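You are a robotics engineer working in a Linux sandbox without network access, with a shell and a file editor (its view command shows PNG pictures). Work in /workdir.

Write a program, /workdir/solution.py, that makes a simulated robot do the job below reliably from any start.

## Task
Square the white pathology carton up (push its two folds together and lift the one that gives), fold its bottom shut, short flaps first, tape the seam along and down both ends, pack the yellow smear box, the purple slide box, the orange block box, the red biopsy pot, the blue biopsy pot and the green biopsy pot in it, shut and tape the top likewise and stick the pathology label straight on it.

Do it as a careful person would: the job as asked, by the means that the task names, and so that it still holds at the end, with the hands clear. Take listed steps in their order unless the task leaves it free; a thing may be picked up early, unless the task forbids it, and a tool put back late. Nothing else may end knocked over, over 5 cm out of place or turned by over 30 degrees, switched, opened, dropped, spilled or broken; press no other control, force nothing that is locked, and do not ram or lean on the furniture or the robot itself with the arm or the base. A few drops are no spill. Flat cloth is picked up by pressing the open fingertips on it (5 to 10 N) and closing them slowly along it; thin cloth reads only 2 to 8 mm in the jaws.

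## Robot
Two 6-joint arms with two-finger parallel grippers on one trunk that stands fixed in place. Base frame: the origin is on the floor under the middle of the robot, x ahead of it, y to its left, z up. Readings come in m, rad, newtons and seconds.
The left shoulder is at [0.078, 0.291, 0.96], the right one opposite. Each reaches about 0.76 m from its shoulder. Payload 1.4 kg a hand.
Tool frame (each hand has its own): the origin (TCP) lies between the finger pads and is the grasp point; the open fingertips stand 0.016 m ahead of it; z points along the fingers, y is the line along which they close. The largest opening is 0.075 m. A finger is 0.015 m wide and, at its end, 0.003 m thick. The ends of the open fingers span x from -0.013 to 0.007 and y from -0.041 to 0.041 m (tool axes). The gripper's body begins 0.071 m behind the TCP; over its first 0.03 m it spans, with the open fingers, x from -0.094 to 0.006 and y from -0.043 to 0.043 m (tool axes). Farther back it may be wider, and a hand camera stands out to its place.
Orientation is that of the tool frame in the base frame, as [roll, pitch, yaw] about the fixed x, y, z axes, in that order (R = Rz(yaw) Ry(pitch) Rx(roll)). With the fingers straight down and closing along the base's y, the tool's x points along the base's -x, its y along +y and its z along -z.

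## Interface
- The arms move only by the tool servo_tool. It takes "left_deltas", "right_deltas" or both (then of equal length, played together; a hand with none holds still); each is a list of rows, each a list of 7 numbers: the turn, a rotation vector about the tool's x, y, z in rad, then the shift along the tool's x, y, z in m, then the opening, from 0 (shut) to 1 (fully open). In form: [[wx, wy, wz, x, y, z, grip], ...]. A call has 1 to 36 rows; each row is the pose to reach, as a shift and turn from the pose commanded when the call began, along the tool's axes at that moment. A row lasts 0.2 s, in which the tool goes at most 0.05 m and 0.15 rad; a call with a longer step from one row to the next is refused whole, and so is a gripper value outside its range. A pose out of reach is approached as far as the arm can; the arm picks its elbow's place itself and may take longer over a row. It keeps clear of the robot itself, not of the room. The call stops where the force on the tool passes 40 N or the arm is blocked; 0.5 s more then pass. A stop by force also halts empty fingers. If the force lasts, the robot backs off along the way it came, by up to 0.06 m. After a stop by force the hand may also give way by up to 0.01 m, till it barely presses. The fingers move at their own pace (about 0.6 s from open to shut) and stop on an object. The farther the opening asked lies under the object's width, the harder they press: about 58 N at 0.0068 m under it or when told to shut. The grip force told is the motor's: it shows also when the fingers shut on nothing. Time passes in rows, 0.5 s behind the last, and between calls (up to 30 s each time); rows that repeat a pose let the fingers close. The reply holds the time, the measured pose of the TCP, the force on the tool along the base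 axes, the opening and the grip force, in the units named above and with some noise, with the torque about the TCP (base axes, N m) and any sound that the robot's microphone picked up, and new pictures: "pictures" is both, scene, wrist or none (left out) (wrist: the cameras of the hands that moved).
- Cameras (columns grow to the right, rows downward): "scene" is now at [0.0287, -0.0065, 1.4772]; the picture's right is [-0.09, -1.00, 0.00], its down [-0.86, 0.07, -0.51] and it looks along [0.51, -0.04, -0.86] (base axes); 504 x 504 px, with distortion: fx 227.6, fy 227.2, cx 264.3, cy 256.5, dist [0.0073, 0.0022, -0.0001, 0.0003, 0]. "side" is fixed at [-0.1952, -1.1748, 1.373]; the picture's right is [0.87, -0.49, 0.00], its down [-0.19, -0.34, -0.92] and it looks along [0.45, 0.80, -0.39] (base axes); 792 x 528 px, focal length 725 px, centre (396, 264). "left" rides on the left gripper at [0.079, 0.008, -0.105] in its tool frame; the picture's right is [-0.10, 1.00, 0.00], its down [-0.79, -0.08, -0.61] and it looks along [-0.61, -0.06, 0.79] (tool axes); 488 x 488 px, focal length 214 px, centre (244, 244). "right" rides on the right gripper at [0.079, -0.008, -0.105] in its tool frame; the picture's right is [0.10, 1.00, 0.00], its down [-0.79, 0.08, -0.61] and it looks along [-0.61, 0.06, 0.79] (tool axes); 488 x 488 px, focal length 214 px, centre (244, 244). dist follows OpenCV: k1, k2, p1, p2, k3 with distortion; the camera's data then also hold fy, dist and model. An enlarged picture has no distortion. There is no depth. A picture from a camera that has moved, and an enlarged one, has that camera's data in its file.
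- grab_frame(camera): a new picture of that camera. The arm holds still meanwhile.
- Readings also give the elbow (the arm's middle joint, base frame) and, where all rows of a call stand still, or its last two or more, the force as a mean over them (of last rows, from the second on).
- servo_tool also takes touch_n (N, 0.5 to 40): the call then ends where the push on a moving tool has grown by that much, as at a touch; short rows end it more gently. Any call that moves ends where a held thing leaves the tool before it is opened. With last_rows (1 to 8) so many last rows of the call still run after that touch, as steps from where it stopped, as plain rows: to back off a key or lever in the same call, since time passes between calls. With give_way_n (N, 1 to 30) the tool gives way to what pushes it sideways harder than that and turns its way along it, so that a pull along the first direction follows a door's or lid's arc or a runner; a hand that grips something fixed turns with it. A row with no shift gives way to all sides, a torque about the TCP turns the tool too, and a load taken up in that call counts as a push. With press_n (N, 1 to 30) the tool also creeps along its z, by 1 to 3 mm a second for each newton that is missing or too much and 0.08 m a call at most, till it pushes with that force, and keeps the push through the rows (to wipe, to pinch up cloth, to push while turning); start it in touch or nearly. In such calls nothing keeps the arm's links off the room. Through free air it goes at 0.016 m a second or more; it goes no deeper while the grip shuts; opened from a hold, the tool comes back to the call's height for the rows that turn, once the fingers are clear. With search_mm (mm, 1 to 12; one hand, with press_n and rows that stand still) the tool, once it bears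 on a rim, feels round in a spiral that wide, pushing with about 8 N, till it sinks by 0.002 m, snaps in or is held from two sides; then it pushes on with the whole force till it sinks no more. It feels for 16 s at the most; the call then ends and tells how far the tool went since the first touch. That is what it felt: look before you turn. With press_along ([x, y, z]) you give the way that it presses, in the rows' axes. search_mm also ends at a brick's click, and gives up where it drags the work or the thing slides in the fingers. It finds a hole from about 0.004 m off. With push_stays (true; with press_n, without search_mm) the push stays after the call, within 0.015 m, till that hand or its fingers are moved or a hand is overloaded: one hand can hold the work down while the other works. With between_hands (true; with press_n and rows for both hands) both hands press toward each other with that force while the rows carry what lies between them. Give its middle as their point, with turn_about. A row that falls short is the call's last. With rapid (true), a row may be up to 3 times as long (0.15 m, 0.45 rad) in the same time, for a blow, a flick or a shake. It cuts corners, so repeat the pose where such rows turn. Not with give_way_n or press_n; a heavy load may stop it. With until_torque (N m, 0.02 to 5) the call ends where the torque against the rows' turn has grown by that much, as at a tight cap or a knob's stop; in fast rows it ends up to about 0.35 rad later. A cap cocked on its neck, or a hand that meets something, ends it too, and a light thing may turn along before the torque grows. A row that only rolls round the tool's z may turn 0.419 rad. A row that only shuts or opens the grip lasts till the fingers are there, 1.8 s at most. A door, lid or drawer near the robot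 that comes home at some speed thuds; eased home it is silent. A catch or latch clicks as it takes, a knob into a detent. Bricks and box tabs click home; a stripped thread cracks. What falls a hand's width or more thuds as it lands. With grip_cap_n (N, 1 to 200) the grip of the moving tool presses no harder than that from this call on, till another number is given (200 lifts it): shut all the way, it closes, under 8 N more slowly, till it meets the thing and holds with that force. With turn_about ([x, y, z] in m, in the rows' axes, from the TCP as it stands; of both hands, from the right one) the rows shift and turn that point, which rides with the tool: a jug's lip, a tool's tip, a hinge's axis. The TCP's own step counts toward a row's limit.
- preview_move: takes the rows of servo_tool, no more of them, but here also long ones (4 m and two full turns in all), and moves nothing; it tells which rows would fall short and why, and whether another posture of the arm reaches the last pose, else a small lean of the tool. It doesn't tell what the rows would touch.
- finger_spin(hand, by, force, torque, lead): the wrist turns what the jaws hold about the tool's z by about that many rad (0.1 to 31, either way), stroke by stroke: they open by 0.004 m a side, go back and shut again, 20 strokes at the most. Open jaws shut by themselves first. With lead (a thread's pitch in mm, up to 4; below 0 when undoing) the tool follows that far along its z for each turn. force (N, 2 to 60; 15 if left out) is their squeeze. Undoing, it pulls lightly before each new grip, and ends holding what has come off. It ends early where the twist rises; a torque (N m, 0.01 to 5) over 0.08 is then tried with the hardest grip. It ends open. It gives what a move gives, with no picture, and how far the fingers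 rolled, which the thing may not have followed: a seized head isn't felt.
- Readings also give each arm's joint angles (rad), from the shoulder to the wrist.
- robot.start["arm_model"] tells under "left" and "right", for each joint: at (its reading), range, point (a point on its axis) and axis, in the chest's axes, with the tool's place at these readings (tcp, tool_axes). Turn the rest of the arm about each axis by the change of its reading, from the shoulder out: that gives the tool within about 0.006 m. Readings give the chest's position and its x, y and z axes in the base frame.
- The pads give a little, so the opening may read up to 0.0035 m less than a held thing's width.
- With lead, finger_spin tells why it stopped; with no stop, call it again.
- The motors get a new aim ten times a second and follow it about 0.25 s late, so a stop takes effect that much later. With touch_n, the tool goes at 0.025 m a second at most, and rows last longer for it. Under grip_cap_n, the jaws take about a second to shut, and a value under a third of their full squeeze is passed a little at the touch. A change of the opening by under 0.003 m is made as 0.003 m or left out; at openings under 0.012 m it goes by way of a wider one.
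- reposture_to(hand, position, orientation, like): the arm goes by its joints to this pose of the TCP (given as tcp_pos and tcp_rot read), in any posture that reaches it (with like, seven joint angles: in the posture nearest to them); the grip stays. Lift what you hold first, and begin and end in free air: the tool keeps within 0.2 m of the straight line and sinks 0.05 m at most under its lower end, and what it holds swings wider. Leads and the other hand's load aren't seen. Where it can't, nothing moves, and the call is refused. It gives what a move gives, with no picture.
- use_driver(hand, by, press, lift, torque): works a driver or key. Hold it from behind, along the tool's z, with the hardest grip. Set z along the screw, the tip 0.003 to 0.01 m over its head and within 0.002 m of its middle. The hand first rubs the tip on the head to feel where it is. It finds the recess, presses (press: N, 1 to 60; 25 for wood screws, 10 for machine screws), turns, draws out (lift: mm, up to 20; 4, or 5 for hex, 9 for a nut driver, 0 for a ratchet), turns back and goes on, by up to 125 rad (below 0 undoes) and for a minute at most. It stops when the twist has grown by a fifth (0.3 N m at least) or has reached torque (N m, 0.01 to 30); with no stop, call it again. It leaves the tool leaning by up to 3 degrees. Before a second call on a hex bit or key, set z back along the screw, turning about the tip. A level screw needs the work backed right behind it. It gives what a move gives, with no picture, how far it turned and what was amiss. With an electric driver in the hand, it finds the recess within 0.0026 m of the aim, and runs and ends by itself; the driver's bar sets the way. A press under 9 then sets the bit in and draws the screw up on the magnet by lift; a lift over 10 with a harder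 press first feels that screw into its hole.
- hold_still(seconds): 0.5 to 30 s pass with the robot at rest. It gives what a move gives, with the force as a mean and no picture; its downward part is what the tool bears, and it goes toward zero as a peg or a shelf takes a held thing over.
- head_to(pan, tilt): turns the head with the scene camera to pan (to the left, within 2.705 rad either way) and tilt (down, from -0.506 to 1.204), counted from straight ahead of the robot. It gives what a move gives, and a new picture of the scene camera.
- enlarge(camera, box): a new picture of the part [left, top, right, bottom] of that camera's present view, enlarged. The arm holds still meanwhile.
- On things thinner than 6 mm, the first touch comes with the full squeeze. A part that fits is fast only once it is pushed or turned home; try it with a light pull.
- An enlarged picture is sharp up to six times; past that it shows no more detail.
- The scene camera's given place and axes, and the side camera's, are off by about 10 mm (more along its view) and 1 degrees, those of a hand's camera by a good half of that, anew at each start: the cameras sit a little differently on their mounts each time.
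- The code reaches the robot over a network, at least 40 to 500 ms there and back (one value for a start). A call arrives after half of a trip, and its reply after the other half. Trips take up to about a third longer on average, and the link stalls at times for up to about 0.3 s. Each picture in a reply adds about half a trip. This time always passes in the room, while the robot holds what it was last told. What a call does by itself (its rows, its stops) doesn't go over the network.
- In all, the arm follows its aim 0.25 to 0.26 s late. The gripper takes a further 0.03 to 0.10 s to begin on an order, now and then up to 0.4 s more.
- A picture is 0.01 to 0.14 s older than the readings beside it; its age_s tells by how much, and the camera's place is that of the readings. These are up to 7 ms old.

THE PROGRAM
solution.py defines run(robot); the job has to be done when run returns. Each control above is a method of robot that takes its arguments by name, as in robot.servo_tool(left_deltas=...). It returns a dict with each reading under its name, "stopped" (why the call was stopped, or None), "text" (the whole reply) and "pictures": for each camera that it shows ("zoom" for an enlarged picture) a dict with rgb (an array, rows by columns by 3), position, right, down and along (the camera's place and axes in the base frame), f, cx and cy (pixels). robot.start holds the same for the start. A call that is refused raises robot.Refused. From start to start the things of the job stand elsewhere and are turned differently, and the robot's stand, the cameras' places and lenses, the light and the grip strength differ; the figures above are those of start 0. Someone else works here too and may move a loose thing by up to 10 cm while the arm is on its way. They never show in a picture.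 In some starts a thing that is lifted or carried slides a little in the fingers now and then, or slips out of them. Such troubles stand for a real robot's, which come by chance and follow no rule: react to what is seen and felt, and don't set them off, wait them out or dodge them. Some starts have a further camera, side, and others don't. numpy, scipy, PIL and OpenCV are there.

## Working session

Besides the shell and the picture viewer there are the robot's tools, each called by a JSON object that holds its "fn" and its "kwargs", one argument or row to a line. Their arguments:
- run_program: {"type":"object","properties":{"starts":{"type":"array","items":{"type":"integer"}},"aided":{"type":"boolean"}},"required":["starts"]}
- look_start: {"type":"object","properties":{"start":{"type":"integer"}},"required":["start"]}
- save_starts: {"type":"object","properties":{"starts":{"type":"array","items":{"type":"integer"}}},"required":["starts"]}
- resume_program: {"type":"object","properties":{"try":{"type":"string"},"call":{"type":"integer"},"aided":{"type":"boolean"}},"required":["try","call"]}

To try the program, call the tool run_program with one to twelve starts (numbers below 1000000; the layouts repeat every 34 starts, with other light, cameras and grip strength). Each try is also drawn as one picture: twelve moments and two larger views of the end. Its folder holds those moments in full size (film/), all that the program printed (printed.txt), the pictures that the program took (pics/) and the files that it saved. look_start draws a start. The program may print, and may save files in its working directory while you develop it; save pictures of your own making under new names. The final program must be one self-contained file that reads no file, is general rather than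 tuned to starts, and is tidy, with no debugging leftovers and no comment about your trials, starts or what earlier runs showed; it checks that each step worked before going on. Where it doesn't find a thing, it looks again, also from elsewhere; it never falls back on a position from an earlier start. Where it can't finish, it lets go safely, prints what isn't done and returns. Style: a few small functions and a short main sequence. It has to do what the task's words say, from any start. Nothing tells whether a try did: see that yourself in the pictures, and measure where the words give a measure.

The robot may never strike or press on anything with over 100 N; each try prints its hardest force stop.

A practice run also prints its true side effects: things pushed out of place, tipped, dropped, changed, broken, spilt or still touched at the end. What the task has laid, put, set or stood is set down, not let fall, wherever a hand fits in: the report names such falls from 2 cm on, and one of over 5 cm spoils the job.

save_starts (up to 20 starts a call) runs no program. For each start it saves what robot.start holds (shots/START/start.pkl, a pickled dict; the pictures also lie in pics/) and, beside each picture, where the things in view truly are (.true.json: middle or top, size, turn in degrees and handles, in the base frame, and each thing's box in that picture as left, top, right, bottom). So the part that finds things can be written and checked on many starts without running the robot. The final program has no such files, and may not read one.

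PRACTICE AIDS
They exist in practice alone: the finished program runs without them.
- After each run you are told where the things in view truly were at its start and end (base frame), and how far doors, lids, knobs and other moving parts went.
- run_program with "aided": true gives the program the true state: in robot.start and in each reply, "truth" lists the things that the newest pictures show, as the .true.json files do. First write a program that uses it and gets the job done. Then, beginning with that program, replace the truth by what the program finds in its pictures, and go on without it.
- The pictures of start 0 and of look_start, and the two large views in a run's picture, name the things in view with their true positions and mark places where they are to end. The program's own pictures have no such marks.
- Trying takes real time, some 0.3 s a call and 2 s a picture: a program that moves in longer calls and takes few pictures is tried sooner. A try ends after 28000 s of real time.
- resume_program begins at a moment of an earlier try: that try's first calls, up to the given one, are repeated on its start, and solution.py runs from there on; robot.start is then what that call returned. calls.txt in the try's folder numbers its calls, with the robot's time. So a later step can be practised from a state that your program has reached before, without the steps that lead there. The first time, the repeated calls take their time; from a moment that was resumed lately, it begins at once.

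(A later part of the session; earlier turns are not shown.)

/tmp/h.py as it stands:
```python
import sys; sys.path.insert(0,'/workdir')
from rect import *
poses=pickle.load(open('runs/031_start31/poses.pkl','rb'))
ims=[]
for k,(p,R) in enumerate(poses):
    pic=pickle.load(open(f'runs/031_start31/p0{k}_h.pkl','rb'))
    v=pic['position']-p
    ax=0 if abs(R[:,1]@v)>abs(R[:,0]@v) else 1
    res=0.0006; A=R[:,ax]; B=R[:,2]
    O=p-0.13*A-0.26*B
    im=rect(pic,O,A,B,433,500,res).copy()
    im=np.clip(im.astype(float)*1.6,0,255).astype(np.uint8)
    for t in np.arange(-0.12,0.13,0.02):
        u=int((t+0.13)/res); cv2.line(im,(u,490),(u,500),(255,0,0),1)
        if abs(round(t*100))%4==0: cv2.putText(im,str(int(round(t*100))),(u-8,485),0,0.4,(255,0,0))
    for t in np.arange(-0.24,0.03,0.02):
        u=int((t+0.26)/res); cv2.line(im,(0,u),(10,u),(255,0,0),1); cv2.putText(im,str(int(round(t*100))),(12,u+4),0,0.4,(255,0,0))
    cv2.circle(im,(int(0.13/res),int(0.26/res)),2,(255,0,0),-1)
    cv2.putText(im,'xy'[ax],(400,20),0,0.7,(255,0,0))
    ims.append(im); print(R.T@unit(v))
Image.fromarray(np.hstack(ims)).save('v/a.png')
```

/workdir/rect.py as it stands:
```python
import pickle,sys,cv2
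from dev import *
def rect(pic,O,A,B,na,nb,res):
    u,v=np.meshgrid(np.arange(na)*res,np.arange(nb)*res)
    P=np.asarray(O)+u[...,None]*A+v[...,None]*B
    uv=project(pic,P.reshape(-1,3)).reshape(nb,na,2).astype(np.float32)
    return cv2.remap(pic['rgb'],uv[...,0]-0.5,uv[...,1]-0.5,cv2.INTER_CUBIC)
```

```bash
cd /workdir && cat h.py | head -220; ls runs; ls runs/126_start2069 | head -80
```

```text
"""dev harness"""
import os, sys, pickle, json, time, traceback
from PIL import Image
import main as m
from main import *
np.set_printoptions(precision=3, suppress=True, linewidth=200)
def ii(v): return '[' + ' '.join(str(int(round(x))) for x in np.ravel(v)) + ']'
def short(n): return n.replace('white pathology carton', 'C')
def conf(): return json.load(open('/workdir/conf.json'))
G = {}
import builtins
def print(*a, loud=False, **k):
    if 'bot' in G and not G['bot'].fake or G.get('live'):
        with open('log.txt', 'a') as f: builtins.print(*a, file=f, **k)
        if not loud: return
    builtins.print(*a, **k)
def talks(stage): t = conf()['talk']; return stage in t or 'all' in t
def line(up=2):
    f = sys._getframe(up)
    while f.f_code.co_name in ('call', 'go', 'both', 'track', 'move', 'travel', 'approach', 'park', 'play', '<listcomp>', 'settle'): f = f.f_back
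    return f'{f.f_code.co_name[:8]}:{f.f_lineno}'
class DevBot(Bot):
    def __init__(self, robot):
        self.n = 0; self.T = {'pathology label': {}, 'C left wall': {}}; self.fresh = []; self.stage = ''; self.worst = {}; self.pn = 0
        Bot.__init__(self, robot); self.upd(robot.start); self.side = robot.start['pictures'].get('side')
    @property
    def fake(self): return isinstance(self.robot, Fake)
    def upd(self, r):
        if r.get('pictures') and r.get('truth') is not None:
            self.fresh = [short(t['name']) for t in r['truth']]
            for t in r['truth']: self.T[short(t['name'])] = t
    def call(self, name, **kw):
        if not hasattr(self, 'real'): self.real = {h: a.reading for h, a in self.arm.items()}; self.J = []
        before = {h: a.q for h, a in self.arm.items()}; reply = Bot.call(self, name, **kw); self.n += 1; self.upd(reply)
        if name == 'servo_tool' and not self.fake:
            for h, a in self.arm.items():
                rows = []
                if h + '_deltas' in kw:
                    p, R = self.real[h]; q = a.q
                    for d in kw[h + '_deltas'][::-1]: q = a.told.near(p + R @ d[3:6], R @ turn(d[:3]), q, 6)[0]; rows.insert(0, q)
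                    d = kw[h + '_deltas'][-1]; self.real[h] = p + R @ d[3:6], R @ turn(d[:3])
                if reply['stopped']: self.real[h] = a.reading
                if rows: self.J.append(dict(n=self.n, h=h, stage=self.stage, line=line(), rows=np.array(rows), q=a.q, q0=before[h], wanted=a.wanted, bend=a.bend, way=a.way, push=a.push, weight=a.weight, centre=a.centre, w=np.r_[reply[h + '_force'], reply[h + '_ft_torque']], t=reply['time'], stop=reply['stopped']))
        odd = [l for l in reply.get('text', '').split('\n') if l and not l.startswith(('time', 'left_', 'right_', 'chest', 'head', 'left joints', 'right joints', 'heard', 'stops so far'))]
        if odd and name not in ('enlarge', 'grab_frame', 'head_to'): print('   NOTE', self.n, self.stage, str(odd)[:200], loud=True)
        if name == 'servo_tool' and not self.fake:
            with open('trace.txt', 'a') as f:
                builtins.print(self.n, self.stage, line(), *[h[0] + ii(a.at * 1000) + 'e' + ii((a.at - a.goal) * 1000) + 'F' + ii(a.push) + f'w{a.width * 1000:.0f} q' + ii(a.q * 100) + ii((a.q - a.wanted) * 100) for h, a in self.arm.items() if h + '_deltas' in kw], self.sounds(), file=f)
        if self.heard('thud') or self.heard('crack'): print('   SOUND', self.n, self.stage, self.sounds(), loud=True)
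        return reply
    def move(self, paths, **kw):
        ok = Bot.move(self, paths, **kw)
        if self.fake:
            for h in paths:
                but = [k for k in self.things if k in ('carton', 'table', *G.get('skip', ()))] + (list(GUN) if line().startswith(('take_gun', 'lay_gun')) else list(ITEMS) if line().startswith(('take_ite', 'grip_ite', 'swivel_i', 'close_on', 'lift_ite')) else ['feeder'] if line().startswith('take_lab') else [])
                g = float(self.clearance(h, self.arm[h].wanted, but=but)); s = self.arm[h].chain.slack(self.arm[h].wanted)
                if os.environ.get('GAPS'): print(line(), h[0], round(g, 3), round(s, 2), end=' | ')
                for key, val in ((h[0] + 'gap', g), (h[0] + 'slack', s)):
                    if val < self.worst.get(key, (9,))[0]: self.worst[key] = (round(float(val), 3), line())
        return ok
    def route(self, h, goal, grip, but):
        if os.environ.get('NOROUTE'): return goal[None]
        a = self.arm[h]; w = Bot.route(self, h, goal, grip, but); extra = np.linalg.norm(np.diff(np.vstack([a.wanted, w]), axis=0), axis=1).sum() - np.linalg.norm(goal - a.wanted)
        if extra > max(0.8, self.worst.get('detour', (0,))[0]): self.worst['detour'] = (round(float(extra), 1), line())
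        return w
    def sounds(self): return ' '.join(l[7:] for l in self.last['text'].split('\n') if l.startswith('heard'))
    def angles(self):
        T = self.T; return ' '.join(f"{''.join(w[0] for w in k.split()[1:])}={T[k]['now']:.0f}" for k in sorted(self.fresh) if 'now' in T[k] and k.startswith('C '))
    def save(self, name, rgb, **data):
        Image.fromarray(rgb).save(f'p{self.pn:03d}_{name}.png')
        if data: pickle.dump(dict(data, truth={k: self.T[k] for k in self.fresh}, q={h: (a.q, a.width) for h, a in self.arm.items()}, stage=self.stage), open(f'p{self.pn:03d}_{name}.pkl', 'wb'))
        self.pn += 1
def peek(name, P, size=0.5, cam='side'):
    bot, scene = G['bot'], G['scene']; P = np.array(P, float)
    if cam in HANDS: pic = bot.call('grab_frame', camera=cam)['pictures'][cam]
    elif cam == 'side' and bot.side:
        v = View(bot.side, np.zeros(6)); u, w = v.project(P); H, W = v.rgb.shape[:2]; h = min(size / 2 / v.pixel_size(P), W / 2 - 1); hv = h * H / W
        u = np.clip(u, h, W - h); w = np.clip(w, hv, H - hv); pic = bot.call('enlarge', camera=cam, box=[int(u - h), int(w - hv), int(u + h), int(w + hv)])['pictures']['zoom']
    else: pic = scene.look(P, size).picture
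    bot.save(name, pic['rgb'], pic=pic, mount=scene.mounts, gains=scene.gains, box=scene.box)
def draw(view, out, col=(255, 0, 255)):
    img = np.ascontiguousarray(view.rgb.clip(0, 255).astype(np.uint8)); i, s, n = view.marks(*out)
    for u, v in view.project(between(out[0], i, s)): cv2.circle(img, (int(u + .5), int(v + .5)), 1, col, -1)
    return img
def dev(tag, *x):
    bot, scene = G['bot'], G['scene']; talk = talks(bot.stage)
    if tag == 'miss':
        if x[1] / 0.03 * 57.3 > max(3, bot.worst.get('dev', (0,))[0]): bot.worst['dev'] = (round(x[1] / 0.03 * 57.3), x[0][0] + line(3))
        return
    if tag == 'more':
        if os.environ.get('MORE') or not bot.fake and talk: print('   grasp', x[0][:3], round(x[1][0], 3), 'tilt', round(np.degrees(np.arcsin(x[1][2][2, 1]))), 'pitch', round(np.degrees(np.arccos(-x[1][2][2, 2]))), end='')
        if abs(x[1][2][2, 1]) > 0.15: bot.worst['more tilt' + x[0][:3]] = (round(x[1][0], 3), '')
        more = round(np.degrees(np.arccos(-x[1][2][2, 2])) * np.sign(-x[1][2][2, 0]) - BERTHS[x[0]][2])
        if abs(more) > 10: bot.worst['more ' + x[0][:3]] = (more, '')
        return
    if tag == 'rest' and (talk or bot.fake): bot.worst['rest'] = (ii(x[0] * [100, 100, 1]), round(float(x[1]), 3))
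    if tag == 'say' and str(x[0]) == 'bend' and (x[1] > 48 or x[2] != 10 or x[3] > 0.001) and bot.fake: bot.worst['bend'] = (x[1], str(x[2:]))
    if tag == 'say' and str(x[0]) == 'steep' and x[1] < 55 and bot.fake: bot.worst['bend'] = (x[1], 'steep')
    if tag == 'way' and bot.fake:
        if x[0] < 7 or x[2][2] != 48 or x[2][0] != x[2][1]: bot.worst[f'more way{len(bot.worst)}'] = (x[0], x[1][0] + ii(x[2]))
        return
    if tag == 'retry':
        tb = [t for t in traceback.extract_tb(x[0].__traceback__) if t.name not in ('staged', '<lambda>', 'go', 'both', 'move', 'travel', 'reach', 'route', '<listcomp>', 'persist', 'play')]
        if bot.fake: raise x[0]
        print('   RETRY', bot.n, bot.stage, ' '.join(f'{t.name[:8]}:{t.lineno}' for t in tb), str(x[0])[:60], loud=True); return
    if tag == 'stand':
        if bot.fake and (x[1][2] or x[1][3] or x[2] < 0.004 or x[1][1] != 55): bot.worst['more stand'] = (x[0][0] + ii(x[1]), round(x[2], 3))
        if not bot.fake: print('   stand', *x)
        return
    if bot.fake: return
    if tag == 'astray': a = bot.arm[x[0]]; bot.real[x[0]] = a.sent; print('   ASTRAY', bot.n, bot.stage, x[0], round(a.error() * 1000), a.weight); return
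    if tag == 'tape': bot.save('tape', x[0].rgb.clip(0, 255).astype(np.uint8), pic=x[0].picture, mount=scene.mounts, gains=scene.gains, box=scene.box); print('  ', bot.pn - 1, 'tape', np.round(x[1], 2)); return
    if tag == 'inside':
        img = np.ascontiguousarray(x[0].rgb.clip(0, 255).astype(np.uint8))
        for u, v in x[0].project(x[1][x[0].shows(x[1])])[::41]: cv2.circle(img, (int(u), int(v)), 0, (255, 0, 255), -1)
        bot.save('inside', img, pic=x[0].picture); print('  ', bot.pn - 1, 'inside', x[2], end=''); tag = 'items'
    if tag == 'way': print('   way', *x); return
    if tag == 'lie':
        views, cloud, size, results = x; results = sorted(results, key=lambda r: -r[0])
        best = results[0] if results else (0, cloud.mean(0), np.eye(3)); wire = [best[1] + part @ best[2].T for part in item_model(size)]
        def crop(v):
            u, w = np.clip(v.project(best[1]).astype(int), 70, 418); return cv2.resize(draw(v, wire)[w - 70:w + 70, u - 70:u + 70], (250, 250))
        bot.save('lie', np.hstack([crop(v) for v in views]), views=[dict(vars(v), tone=None, picture=None, rgb=v.rgb.astype(np.float16)) for v in views], size=size, cloud=cloud, carton=bot.things['carton'])
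        near = min((k for k in ITEMS if k in bot.T), key=lambda k: np.linalg.norm(bot.T[k]['centre'] - best[1])); t = bot.T[near]
        print('\n   lie', bot.pn - 1, len(cloud), [round(r[0]) for r in results[:4]], ii(best[1] * 1000), 'tilt', round(np.degrees(np.arccos(best[2][2, 2]))), 'true', near[:3], ii((t['centre'] - best[1]) * 1000), t.get('tilt')); return
    if tag == 'gape':
        print(f"   a{x[0]:.0f} F{x[1]:.0f} slip{x[2] * 1000:.0f} z{x[3][2] * 1000:.0f}", end=''); return
    if tag == 'fit':
        name, view, wire, values, seen, found = x; share = found.sum() / (seen.sum() + 1e-9)
        if name != 'carton': bot.save('fit_' + name.split()[0], draw(view, wire(values)), pic=view.picture, blind=view.blind, mount=scene.mounts, gains=scene.gains, values=values, box=scene.box, flaps=getattr(scene, 'flaps', None))
        if name != 'carton' and (talk and name not in ('carton2', 'taped carton') or share < 0.7): print('   fit', bot.pn - 1, name[:8], f'{share:.2f}/{seen.sum():.0f}', ii(values * (np.r_[1000, 1000, np.ones(len(values) - 2)] if name not in ('held', 'close') else 1000 if name == 'held' else [1000, 1000, 1, 1000])), bot.angles() if name == 'carton2' else '')
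        return
    if tag == 'hand':
        h, shots, shift, values, share = x; print(f'[{h[0]} {share:.2f}', ii(shift * 1000), ii(np.degrees(values[:6]) * 10), ii(values[6:9] * 1000), end='] ')
        if talk: bot.save('hand', np.vstack([np.hstack([draw(v, flat_wire(np.r_[scene.box.values, 0]))[:330] for v, q in shots[k:k + 4]]) for k in (0, 4, 8)]))
        return
    if not talk or tag == 'rest': return
    if tag == 'roll': print(ii(x[0] @ scene.box.axes * 1000) + bot.sounds()[:4], end=''); return
    if tag == 'say': print('  ', *[v if isinstance(v, str) else np.round(v, 3) for v in x]); return
    snd = bot.sounds(); offs = [h[0] + ii((a.at - a.goal) * 1000) for h, a in bot.arm.items() if a.push.any() or a.weight or a.error() > 0.004]
    if tag == 'items':
        print('  ', *[k.split()[0] + ii((np.array(bot.T[k]['centre']) - scene.box.top) @ scene.box.axes * 1000 + [0, 0, 96]) + f"t{bot.T[k].get('tilt', 0):.0f}" for k in ITEMS if k in bot.fresh and k not in bot.things]); return
    if tag == 'roller':
        a = bot.arm['right']; peek(tag, a.at + 0.08 * Z, 0.42, 'scene'); g = bot.T.get('red tape gun')
        if 'red tape gun' in bot.fresh:
            H, C = np.array(g['handles'][0]), np.array(g['centre']); mid, lie = G['hold']; R = a.rot @ lie; H0 = a.pos + a.rot @ mid; dH, dC = H - H0, C - H0 - R @ [0.0937, 0.016, 0]
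            print('   true-model H, C, roller', *[ii(d @ scene.box.axes * 1000) for d in (dH, dC, dH + (dC - dH) * 2.5)])
        return
    if tag == 'peek': peek(*x); print('  ', bot.pn - 1, x[0], *offs[:1], end=''); return
    else: peek(tag, scene.box.top, 0.55)
    t = bot.T.get('C', {}); print('  ', bot.pn - 1, tag, *[np.round(v, 3) for v in x], snd, bot.angles(), *((t['centre'], t['yaw'], t['tilt']) if 'C' in bot.fresh else ()), *offs)
m.dev = dev
class DevScene(Scene):
    def sight_gun(self, *a): G['hold'] = Scene.sight_gun(self, *a); return G['hold']
    def view(self, picture, *a):
        v = Scene.view(self, picture, *a); v.picture = picture; return v
class FakeScene(Scene):
    def calibrate(self): pass
    def calibrate_hand(self, h):
        for p, R in self.lookouts(h, self.box.top, 14): self.bot.travel(h, p, R, 1)
        self.bot.park()
    def survey(self):
        D = pickle.load(open(f'/workdir/fake/{self.layout}.pkl', 'rb')); self.free, self.inside = D['free'], D['inside'] - float(os.environ.get('EDGE', 0))
        self.expect_box(D['box']); self.home = self.expect_gun(D['gun']); self.expect_label(D['label'])
        self.stands = [self.expect_item(k, p) for k, p in D['items'].items()]
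    def find_flat(self): return self.box
    def find_box(self, *a, **k): return self.box
    def close_up(self, view, wire, pose): return pose
    def find_gun(self, hand=None): return self.gun
    def sight_gun(self, place, axes): lie = axes.T @ turn([0, 0.06, 0]); return -place * lie[:, 0], lie
    def find_label(self): return self.label
    def sight_label(self, *a): return np.full((2, 3), 1e-6)
    def find_stuck_label(self): return self.box.moved(-0.034, 0, 0.0025, 90)
    def find_item(self, name, hand=None): return self.items[name]
    def shows_tape(self): return True
    def shows_packed_end(self, end): return False
    def hand_view(self, h):
        class V:
            rgb = None
            def shows(s, p): return np.ones(len(p), bool)
            def project(s, p): return p
            def sample(s, *a): return cv2.cvtColor(np.float32([[[c[0], 1, 1] for c in ITEMS.values()] * 190]), cv2.COLOR_HSV2RGB)[0] * 255
        return V()
class Fake:
    class Refused(Exception): pass
    def __init__(self, start): self.start = start; self.bot = None
    def __getattr__(self, name):
        def f(**kw):
            r = dict(self.bot.last, stopped=None, truth=None, text='', pictures={})
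            if name == 'servo_tool':
                for h in HANDS:
                    st = np.diff(np.vstack([np.zeros(7), kw.get(h + '_deltas', [[0] * 7])]), axis=0)
                    if np.linalg.norm(st[:, 3:6], axis=1).max() > 0.15 or np.linalg.norm(st[:, :3], axis=1).max() > 0.45: print('STEP too long', h, self.bot.stage)
            for h, a in self.bot.arm.items():
                p, R = a.told.pose(a.wanted); r[h + '_tcp_pos'] = p; r[h + '_tcp_rot'] = Rotation.from_matrix(R).as_euler('xyz'); r[h + '_joint angles'] = np.insert(a.wanted, 2, 0); r[h + '_gripper_width'] = 0.075 * a.grip
            return r
        return f
def staged(robot, layout=None, quiet=False):
    C = conf(); steps = list(m.STEPS); names = [n for n, f in steps]; fake = isinstance(robot, Fake); log = []
    if C.get('only'): steps = [(n, getattr(m, n, None) or dict(steps)[n]) for n in C['only']]
    if C['from'] and not quiet:
        run, stage = C['from'].split(); bot, scene = pickle.load(open(f'/workdir/{run}/ck_{stage}.pkl', 'rb')); bot.robot = robot; bot.pn = 0
        if not C.get('only'): steps = steps[names.index(stage) + 1:]
        if fake: scene.__class__ = FakeScene
    else:
        bot = DevBot(robot); scene = (FakeScene if fake else DevScene)(bot); scene.layout = layout
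    if fake: robot.bot = bot
    else: G['live'] = True
    G.update(bot=bot, scene=scene)
    if fake: m.Arm.holds = lambda *a: True; bot.dry = True
    for name, f in steps:
        bot.stage = name; bot.worst = {}; t = time.time()
        try: f(bot, scene)
        except MISHAPS as e:
            tb = [x for x in traceback.extract_tb(e.__traceback__) if x.name not in ('staged', '<lambda>', 'go', 'both', 'move', 'travel', 'reach', 'route', '<listcomp>')]
            msg = f"FAIL {name} {' '.join(f'{x.name[:8]}:{x.lineno}' for x in tb)} {e}"
            if quiet: return log + [msg]
            print(msg, 'call', bot.n, loud=True)
            if not fake: pickle.dump(bot.J, open('joints.pkl', 'wb'))
            break
003_start0
004_start0
005_start0
006_start31
007_start31
008_start31
009_start31
010_start31
011_start31
012_start133
012_start167
012_start201
012_start65
012_start99
013_start31
014_start31
015_start31
016_start31
017_start31
018_start31
019_start31
020_start31
021_start31
022_start31
023_start31
024_start31
025_start31
026_start31
027_start31
028_start31
029_start65
030_start31
031_start31
032_start31
033_start31
034_start31
035_start31
036_start2
036_start29
036_start9
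037_start31
038_start31
039_start31
040_start31
041_start31
042_start31
043_start31
044_start31
045_start31
046_start31
047_start31
048_start31
049_start31
050_start31
051_start31
052_start31
053_start31
054_start31
055_start31
056_start31
057_start31
058_start31
059_start31
060_start31
061_start31
062_start31
063_start31
064_start31
065_start31
066_start31
067_start31
068_start31
069_start31
070_start31
071_start31
072_start31
073_start31
074_start31
075_start31
076_start31
077_start31
078_start1
078_start12
078_start17
078_start22
078_start27
078_start5
079_start31
080_start31
081_start31
082_start31
083_start31
084_start12
084_start31
084_start5
085_start31
086_start31
087_start31
088_start31
089_start31
090_start31
091_start31
092_start31
093_start31
094_start31
095_start31
096_start31
097_start31
098_start31
099_start31
100_start31
101_start31
102_start31
103_start31
104_start0
104_start12
104_start23
104_start26
104_start28
104_start6
105_start0
105_start12
105_start26
105_start28
105_start5
106_start0
106_start12
106_start19
106_start23
106_start26
106_start28
106_start33
106_start5
107_start0
107_start12
107_start19
107_start2
107_start23
107_start26
107_start28
107_start33
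107_start5
107_start9
108_start0
108_start12
108_start19
108_start2
108_start23
108_start28
108_start5
108_start9
109_start0
109_start12
109_start19
109_start2
109_start23
109_start26
109_start28
109_start33
109_start5
109_start9
110_start39
110_start40
110_start43
110_start49
110_start54
110_start55
110_start57
110_start59
110_start60
110_start62
110_start66
110_start67
111_start101
111_start69
111_start71
111_start74
111_start77
111_start87
111_start88
111_start89
111_start91
111_start93
111_start96
111_start99
112_start106
112_start109
112_start110
112_start112
112_start113
112_start115
112_start116
112_start118
112_start119
112_start120
112_start124
112_start126
113_start106
113_start110
113_start111
113_start116
113_start120
113_start121
113_start123
113_start124
113_start129
113_start130
113_start131
113_start132
114_start132
118_start1005
118_start1006
118_start1009
118_start1010
118_start53
118_start6
123_start1005
123_start1007
123_start20
123_start25
124_start1012
124_start1013
124_start1014
124_start1015
124_start1016
124_start1017
124_start1018
124_start1019
124_start1020
124_start1021
124_start1022
124_start1023
125_start1013
125_start1015
125_start1018
125_start1020
126_start2040
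126_start2045
126_start2046
126_start2047
126_start2048
126_start2063
126_start2066
126_start2069
calls.txt
ck_blue.pkl
ck_calL.pkl
ck_calR.pkl
ck_green.pkl
ck_gunback.pkl
ck_gunturn.pkl
ck_longs.pkl
ck_longs2.pkl
ck_orange.pkl
ck_purple.pkl
ck_red.pkl
ck_rub.pkl
ck_shorts.pkl
ck_shorts2.pkl
ck_square.pkl
ck_stand.pkl
ck_stand2.pkl
ck_stick.pkl
ck_survey.pkl
ck_swap.pkl
ck_tape.pkl
ck_tape2.pkl
ck_tipover.pkl
ck_turn.pkl
ck_yellow.pkl
film
film.png
joints.pkl
log.txt
p000_fit_flat.pkl
p000_fit_flat.png
p001_fit_flat.pkl
p001_fit_flat.png
p002_fit_flat.pkl
p002_fit_flat.png
p003_fit_flat.pkl
p003_fit_flat.png
p004_fit_flat.pkl
p004_fit_flat.png
p005_fit_tape.pkl
p005_fit_tape.png
p006_fit_label.pkl
p006_fit_label.png
p007_fit_yellow.pkl
p007_fit_yellow.png
p008_fit_purple.pkl
p008_fit_purple.png
p009_fit_orange.pkl
p009_fit_orange.png
p010_fit_red.pkl
p010_fit_red.png
p011_fit_blue.pkl
p011_fit_blue.png
p012_fit_green.pkl
p012_fit_green.png
p013_hand.png
p014_fit_flat.pkl
p014_fit_flat.png
p015_hand.png
p016_fit_flat.pkl
p016_fit_flat.png
p017_fit_flat.pkl
p017_fit_flat.png
p018_fit_flat.pkl
p018_fit_flat.png
p019_fit_flat.pkl
p019_fit_flat.png
p020_fit_flat.pkl
p020_fit_flat.png
p021_fit_flat.pkl
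p021_fit_flat.png
p022_fit_flat.pkl
p022_fit_flat.png
p023_fit_flat.pkl
p023_fit_flat.png
p024_square.pkl
p024_square.png
p025_overfolded.pkl
p025_overfolded.png
```

```bash
cd /workdir && for s in 2069 2048; do echo == $s; cut -c1-260 runs/126_start$s/log.txt | head -90; done
```

```text
== 2069
   fit 0 flat car 0.98/127 [514 -61 5 0] 
   fit 1 flat car 0.62/129 [490 159 5 0] 
   fit 2 flat car 0.62/122 [498 88 5 0] 
   fit 3 flat car 0.42/120 [587 -467 42 0] 
   fit 4 flat car 0.38/118 [615 -468 58 0] 
   fit 5 tape gun 0.90/144 [429 -363 5] 
   fit 6 label 0.96/133 [539 -509 -12] 
   fit 7 yellow s 0.98/102 [426 198 9] 
   fit 8 purple s 0.94/105 [404 367 12] 
   fit 9 orange b 1.00/100 [415 282 4] 
   fit 10 red biop 0.87/69 [498 379 -9] 
   fit 11 blue bio 0.87/72 [509 295 -9] 
   fit 12 green bi 0.83/72 [520 211 -9] 

== survey 50
[l 0.84 [5 -1 5] [-11 4 4 -13 -2 7] [-12 -7 4]]    fit 14 flat car 0.98/128 [514 -61 5 0] 

== calL 97
[r 0.81 [10 -1 -3] [-4 2 0 41 -5 -3] [15 -1 -2]]    fit 16 flat car 0.98/128 [514 -61 5 0] 

== calR 144
   fit 17 flat car 0.98/128 [514 -61 5 0] 
   fit 18 flat car 0.96/96 [514 -61 5 0] 
   fit 19 flat car 0.88/82 [468 -75 -1 0] 
   fit 20 flat car 0.97/101 [467 -75 0 0] 
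   fit 21 flat car 0.88/86 [463 -76 -1 0] 
   fit 22 flat car 0.91/86 [463 -76 -1 0] 
   fit 23 flat car 0.98/123 [463 -76 -1 0] 
   touch 0.364 -0.002 0.743 0.747 -24.326 [ 0.463 -0.076 -0.752] 0.0
   a6 F8 slip1 z10   a8 F11 slip1 z14   a10 F14 slip0 z20   a11 F16 slip1 z24   a11 F19 slip1 z27   a11 F22 slip2 z27   a16 F20 slip0 z39   a22 F15 slip-2 z52   a29 F12 slip-3 z68   a37 F9 slip-4 z84   a46 F8 slip-5 z102   a55 F7 slip-4 z120   24 square  bbf=0
   25 overfolded  bbf=0 btf=0 bw=45 fbf=0 lw=135 rbf=-0 rtf=-0 rw=135 r[-6 -29 21]
   26 left  

== square 223
   stand right [-1, 55, 0, 0] 0.008
   31 carried  bbf=-1 bw=90 fbf=0 lbf=1 lw=90 rbf=-0 rw=90 [0.319, -0.084, 0.874] -72.0 60 l[-3 0 0]
   32 down  bbf=3 bw=87 fbf=0 lbf=1 lw=93 rbf=-0 rw=93 [0.319, -0.088, 0.854] -71.0 63 r[0 3 3]
   33 released  bbf=1 bw=89 fbf=0 lbf=1 lw=91 rbf=-0 rw=91 [0.324, -0.087, 0.855] -71.0 66 l[-3 0 1] r[0 3 3]
   34 stood  bbf=1 bw=90 fbf=0 lbf=1 lw=90 rbf=-0 rw=90 [0.386, -0.066, 0.866] -71.0 90 l[-3 0 1]

== stand 249
   way 7 left [1, -1, 48]
   42 spread  bbf=-3 bw=103 fbf=-6 lbf=1 lw=77 rbf=-0 rw=77 [0.369, -0.011, 0.866] -72.0 90 l[16 0 3] r[-14 5 -3]
   45 ploughed  bbf=-1 bw=91 lbf=2 ltf=-0 lw=89 rbf=93 rw=89 [0.36, -0.024, 0.866] -76.0 90 r[-7 -12 -8]
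   fit 46 carton2 0.67/371 [431 10 15 -11 -2 -7 -3 41] bbf=-1 fbf=-1 lbf=2 ltf=-0 lw=89 rbf=49 rw=89
   52 ploughed  bbf=-1 fbf=-1 lbf=87 lw=89 rbf=49 rtf=0 rw=89 [0.364, -0.033, 0.866] -74.0 90 l[-1 2 -3] r[0 -2 -1]
   fit 53 carton2 0.70/317 [440 -23 17 -10 -2 35 -2 49] bbf=-1 fbf=-1 lbf=45 lw=88 rbf=49 rtf=0 rw=88
   57 overfolded  bw=92 lbf=146 ltf=-0 lw=88 rbf=146 rtf=0 rw=88 [0.364, -0.033, 0.866] -73.0 90 l[-8 19 -12] r[0 -8 -3]
   RETRY 338 shorts fold_sho:1605 the short flaps do not stay down
   62 spread  bbf=-4 bw=93 fbf=-7 lbf=78 lw=87 rbf=79 rw=87 [0.367, -0.039, 0.866] -62.0 90 l[17 1 6] r[-14 3 0]
   65 ploughed  bbf=-2 bw=93 fbf=-1 lbf=96 lw=87 rbf=79 rw=87 [0.358, -0.03, 0.866] -60.0 90 l[-6 -8 -12]
   68 overfolded  bw=92 lbf=148 ltf=-0 lw=87 rbf=147 rtf=0 rw=87 [0.357, -0.028, 0.866] -60.0 90 l[-9 12 -10] r[-1 -15 -13]

== shorts 406
   fit 70 tape gun 0.90/144 [429 -363 5] 
   fit 71 close 0.99/103 [429 -367 5 -7] 

== gunturn 426
   way 7 left [1, 1, 48]
   ASTRAY 458 longs right 9 0.0
   ASTRAY 459 longs right 5 0.0
   78 pressed l[3 -1 4]   79 84  bbf=82 bw=92 fbf=-1 lbf=89 ltf=-0 lw=88 rbf=90 [0.447, -0.089, 0.867] -31.0 90 l[2 -4 1] r[-2 1 3]
   83 84  bbf=46 bw=90 fbf=80 lbf=89 ltf=-0 lw=90 rbf=89 [0.452, -0.09, 0.866] -33.0 90 l[2 1 3]

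== longs 494
   91 held  bbf=90 bw=91 fbf=90 lbf=90 ltf=-0 lw=89 rbf=90 [0.449, -0.089, 0.866] -33.0 90 l[-7 3 -9] r[-3 0 0]
   fit 93 tape gun 0.86/148 [425 -450 81] 
   fit 94 close 0.93/152 [420 -454 81 -5] 
   fit 95 held 0.89/177 [3 0 0 0 -2 -4] 
   true-model H, C, roller [0 1 4] [0 2 4] [1 2 4]
[-1 2 -2][1 1 7]rip[0 2 -3][0 2 -3][0 2 -1]rip[1 -10 1][0 -6 -5]rip[1 -1 -5]rip[1 -2 -5]rip[1 -2 -5]rip[1 -3 -5]rip   97 beside  bbf=90 bw=91 fbf=90 lbf=90 lw=89 rbf=90 [0.449, -0.089, 0.866] -33.0 90 l[-2 1 0] r[3 0 0]
[0 5 -5]rip[-1 3 -4]rip[-1 2 -3]rip[-1 7 -2]rip[0 -1 0]rip[-2 -1 0]rip   98 behind  bbf=90 bw=91 fbf=90 lbf=90 lw=89 rbf=90 [0.449, -0.089, 0.866] -33.0 90 l[-2 1 0] r[0 -2 0]
   steep 58
[-1 1 -4][-11 -7 -1][-5 -13 -3]rip[1 -13 -12]rip[1 -12 -9][-1 -12 -2][-1 -12 1][0 -12 0]   99 rolled  bbf=90 bw=91 fbf=90 lbf=90 lw=89 rbf=90 [0.449, -0.089, 0.866] -33.0 90 l[-4 1 -1] r[0 0 0]
   100 cut 48  bbf=90 bw=91 fbf=90 lbf=90 lw=89 rbf=90 [0.449, -0.089, 0.866] -33.0 90 l[-4 1 -1] r[2 2 5]
   101 cut 40 snap bbf=90 bw=91 fbf=90 lbf=90 lw=89 rbf=90 [0.449, -0.089, 0.866] -33.0 90 l[-4 1 -1] r[2 2 5]
   102 taped  bbf=90 bw=91 fbf=90 lbf=90 lw=89 rbf=90 [0.449, -0.09, 0.866] -33.0 90 l[-4 1 -1] r[14 -6 7]
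   105 tape [0.94 0.86]

== tape 600
   clasp 0.223
   109 squeezed  bbf=90 fbf=90 lbf=90 lw=89 rbf=90 rtf=0 rw=89 [0.446, -0.087, 0.867] -33.0 90 l[-1 -1 3] r[-3 1 -3]
   clasp 0.224
   clasp 0.223
   110 hanging  fbf=90 ftf=1 lbf=90 lw=89 rbf=90 rtf=0 rw=89 [0.414, -0.014, 0.955] -82.0 147 l[-2 -2 -1] r[-5 1 -4]
   111 tipped  fbf=90 ftf=1 lbf=90 lw=89 rbf=90 rtf=0 rw=89 [0.526, 0.006, 0.896] -85.0 179 l[1 2 2] r[0 3 12]

== tipover 626
   stand right [-1, 55, 0, 0] 0.008
   116 carried  btf=1 fbf=90 ftf=-0 ltf=-0 lw=89 rtf=0 rw=89 [0.526, -0.011, 0.867] -71.0 119 l[-3 -1 -1] r[0 -4 -4]
== 2048
   fit 0 flat car 0.91/131 [440 -83 -14 0] 
   fit 1 flat car 0.51/130 [485 130 -12 0] 
   fit 2 flat car 0.58/123 [470 60 -12 0] 
   fit 3 flat car 0.38/123 [483 -526 72 0] 
   fit 4 flat car 0.46/115 [461 -572 90 0] 
   fit 5 tape gun 0.95/144 [397 -378 -7] 
   fit 6 label 0.94/134 [429 -544 -16] 
   fit 7 yellow s 0.98/106 [509 379 9] 
   fit 8 purple s 0.98/103 [525 210 9] 
   fit 9 purple s 0.51/104 [543 236 -77] 
   fit 10 purple s 0.53/104 [543 236 -77] 
   fit 11 orange b 0.96/106 [517 295 3] 
   fit 12 red biop 0.90/72 [431 201 -9] 
   fit 13 blue bio 0.89/74 [422 286 -9] 
   fit 14 green bi 0.89/72 [414 371 -9] 

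== survey 52
[l 0.88 [1 0 2] [-6 -4 16 -10 12 -11] [-4 -8 2]]    fit 16 flat car 0.98/131 [439 -83 -14 0] 

== calL 98
[r 0.91 [-2 -3 4] [1 -4 14 -3 0 17] [7 -3 1]]    fit 18 flat car 0.97/131 [439 -83 -14 0] 

== calR 145
   fit 19 flat car 0.97/131 [439 -83 -14 0] 
   fit 20 flat car 0.86/94 [440 -83 -14 0] 
   fit 21 flat car 0.96/90 [432 -86 -2 0] 
   fit 22 flat car 0.93/90 [432 -86 -2 0] 
   fit 23 flat car 0.98/123 [431 -86 -2 0] 
   touch 0.364 0.002 0.742 0.748 -24.326 [ 0.431 -0.086 -1.8  ] 0.0
   a6 F8 slip1 z13   a8 F11 slip1 z19   a10 F14 slip1 z24   a11 F16 slip2 z30   a11 F19 slip2 z31   a11 F22 slip2 z31   a16 F20 slip0 z43   a22 F15 slip-0 z55   a29 F12 slip-1 z69   a37 F9 slip-2 z85   a46 F8 slip-2 z103   a55 F7 slip0 z120   24 square  bbf=0 
   25 overfolded  bbf=0 btf=0 bw=45 lw=135 rbf=-0 rtf=-0 rw=135 [0.439, -0.014, 0.742] -91.0 0 r[0 -26 17]
   26 left   [0.437, -0.006, 0.742] -90.0 0 l[-3 1 1]

== square 210
   stand right [-1, 55, 0, 0] 0.008
   fit 30 carton2 0.68/209 [438 -8 -1 1 -3 0 3 1] bbf=0 btf=0 bw=90 fbf=0 lbf=-0 lw=90 rbf=-0 rw=90
   31 carried  bbf=-1 bw=91 fbf=0 lbf=-0 lw=89 rbf=-0 rw=89 [0.312, -0.098, 0.871] -60.0 60 l[-4 1 1]
   32 down  bbf=2 bw=89 fbf=0 lbf=-0 lw=91 rbf=-0 rw=91 [0.312, -0.101, 0.855] -59.0 63 l[-4 1 1] r[1 2 2]
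   33 released  bbf=1 bw=90 fbf=0 lbf=0 lw=90 rbf=-0 rw=90 [0.316, -0.1, 0.855] -59.0 66 l[-4 1 1] r[1 2 0]
   34 stood  bbf=1 bw=91 fbf=0 lbf=0 lw=89 rbf=-0 rw=89 [0.372, -0.066, 0.866] -59.0 90 l[-4 1 1]

== stand 234
   way 7 left [1, 1, 48]
   42 spread  bbf=-3 bw=102 fbf=-7 lbf=0 lw=78 rbf=-0 rw=78 [0.349, -0.03, 0.866] -60.0 90 l[15 2 3] r[-13 2 -3]
   fit 43 carton2 0.65/372 [420 -4 26 -9 -3 3 3 -1] bbf=-2 bw=103 fbf=-1 lbf=0 lw=77 rbf=-0 rw=77
   fit 44 carton2 0.61/348 [407 6 31 0 72 6 0 -3] bbf=-2 bw=103 fbf=-1 lbf=0 lw=77 rbf=-0 rw=77
   ASTRAY 272 shorts right 12 0.0
   ASTRAY 273 shorts right 5 0.0
   46 ploughed  bbf=-2 fbf=-1 lbf=1 ltf=-0 lw=87 rbf=79 rw=87 [0.349, -0.044, 0.866] -56.0 90 l[-2 1 -3] r[4 -10 3]
   fit 50 carton2 0.69/439 [406 9 34 -11 -5 2 -2 31] bbf=-2 fbf=-1 lbf=1 ltf=-0 lw=86 rbf=40 rw=86
   53 ploughed  bbf=-2 fbf=-2 lbf=83 lw=87 rbf=40 rtf=0 rw=87 [0.355, -0.045, 0.866] -52.0 90 l[-9 9 -1] r[3 -3 -3]
   56 overfolded  bw=92 lbf=148 ltf=-0 lw=88 rbf=144 rtf=0 rw=88 [0.355, -0.045, 0.866] -52.0 90 l[-10 13 -10] r[1 -15 -9]

== shorts 325
   fit 58 tape gun 0.97/144 [397 -378 -7] 
   fit 59 close 0.98/114 [400 -380 -7 -4] 

== gunturn 341
   way 7 left [1, 1, 48]
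   66 pressed r[3 12 9]   67 84  bbf=81 bw=90 fbf=-1 lbf=89 ltf=-0 lw=90 rbf=89 [0.451, -0.102, 0.867] -31.0 90 l[0 -4 1]
   71 84  bbf=45 bw=90 fbf=82 lbf=89 ltf=-0 lw=90 rbf=89 [0.448, -0.104, 0.866] -34.0 90 l[-1 0 0]

== longs 409
   79 held  bbf=90 bw=92 fbf=90 lbf=90 ltf=-0 lw=88 rbf=90 [0.446, -0.103, 0.866] -34.0 90 l[-5 4 -9] r[-3 1 0]
   fit 81 tape gun 0.84/150 [369 -402 59] 
   fit 82 close 0.97/144 [370 -402 59 -6] 
   fit 83 held 0.83/179 [2 -1 4 4 32 -3] 
   true-model H, C, roller [-1 1 4] [0 -1 3] [2 -4 2]
[-2 5 3]rip[1 6 8]rip[0 6 -1][0 6 -5][-1 7 0]rip[-6 3 -1][0 -1 -2]rip[1 -7 -2]rip[1 -1 -2]rip[0 -3 -2]rip[0 0 -2]rip   85 beside  bbf=90 bw=91 fbf=90 lbf=90 lw=89 rbf=90 [0.446, -0.104, 0.866] -34.0 90 l[1 3 -3] r[-1 2 0]
[0 5 -3]rip[-3 8 -4]rip[-1 6 -5]rip[-1 5 -6]rip[0 -1 -6]rip[-3 -3 -8]rip   86 behind  bbf=90 bw=91 fbf=90 lbf=90 lw=89 rbf=90 [0.446, -0.104, 0.866] -34.0 90 l[-1 1 -2] r[1 -4 0]
   steep 58
[-1 1 -2][-11 -6 2][-2 -13 1]rip[2 -12 -8][2 -11 -10]rip[0 -11 -3][-1 -11 3][-1 -11 0]   87 rolled  bbf=90 bw=91 fbf=90 lbf=90 lw=89 rbf=90 [0.446, -0.104, 0.866] -34.0 90 l[-3 1 -4] r[0 0 0]
   88 cut 48  bbf=90 bw=91 fbf=90 lbf=90 lw=89 rbf=90 [0.446, -0.104, 0.866] -34.0 90 l[-3 1 -4] r[1 3 4]
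   89 cut 40 snap bbf=90 bw=91 fbf=90 lbf=90 lw=89 rbf=90 [0.446, -0.104, 0.866] -34.0 90 l[-3 1 -4] r[1 5 5]
   90 taped  bbf=90 bw=91 fbf=90 lbf=90 lw=89 rbf=90 [0.446, -0.104, 0.866] -34.0 90 l[-4 1 -4] r[16 -6 7]
   92 tape [0.94 0.86]

== tape 512
   clasp 0.223
   95 squeezed  bbf=90 fbf=90 lbf=90 lw=89 rbf=90 rtf=0 rw=89 [0.446, -0.103, 0.867] -34.0 90 l[0 -1 2] r[-3 1 -2]
   clasp 0.224
   clasp 0.222
   96 hanging  bbf=90 fbf=90 lbf=90 lw=89 rbf=90 rtf=0 rw=89 [0.376, -0.014, 0.954] -82.0 143 l[-1 -2 0] r[1 2 -1]
   97 tipped  fbf=90 ftf=1 lbf=90 lw=89 rbf=90 rtf=0 rw=89 [0.488, 0.001, 0.897] -84.0 179 l[5 -2 8] r[-3 2 3]

== tipover 539
   stand right [-1, 55, 0, 0] 0.008
   fit 104 carton2 0.65/232 [415 -9 6 1 9 -1 -11 4] btf=1 bw=91 ftf=1 ltf=-0 lw=89 rtf=0 rw=89
   fit 105 carton2 0.60/296 [416 -8 6 -15 -13 0 -12 3] btf=1 bw=91 ftf=1 ltf=-0 lw=89 rtf=0 rw=89
   106 carried  fbf=90 ftf=1 lbf=90 lw=89 rbf=90 rtf=0 rw=89 [0.488, 0.001, 0.895] -84.0 180 l[-2 3 5]
```

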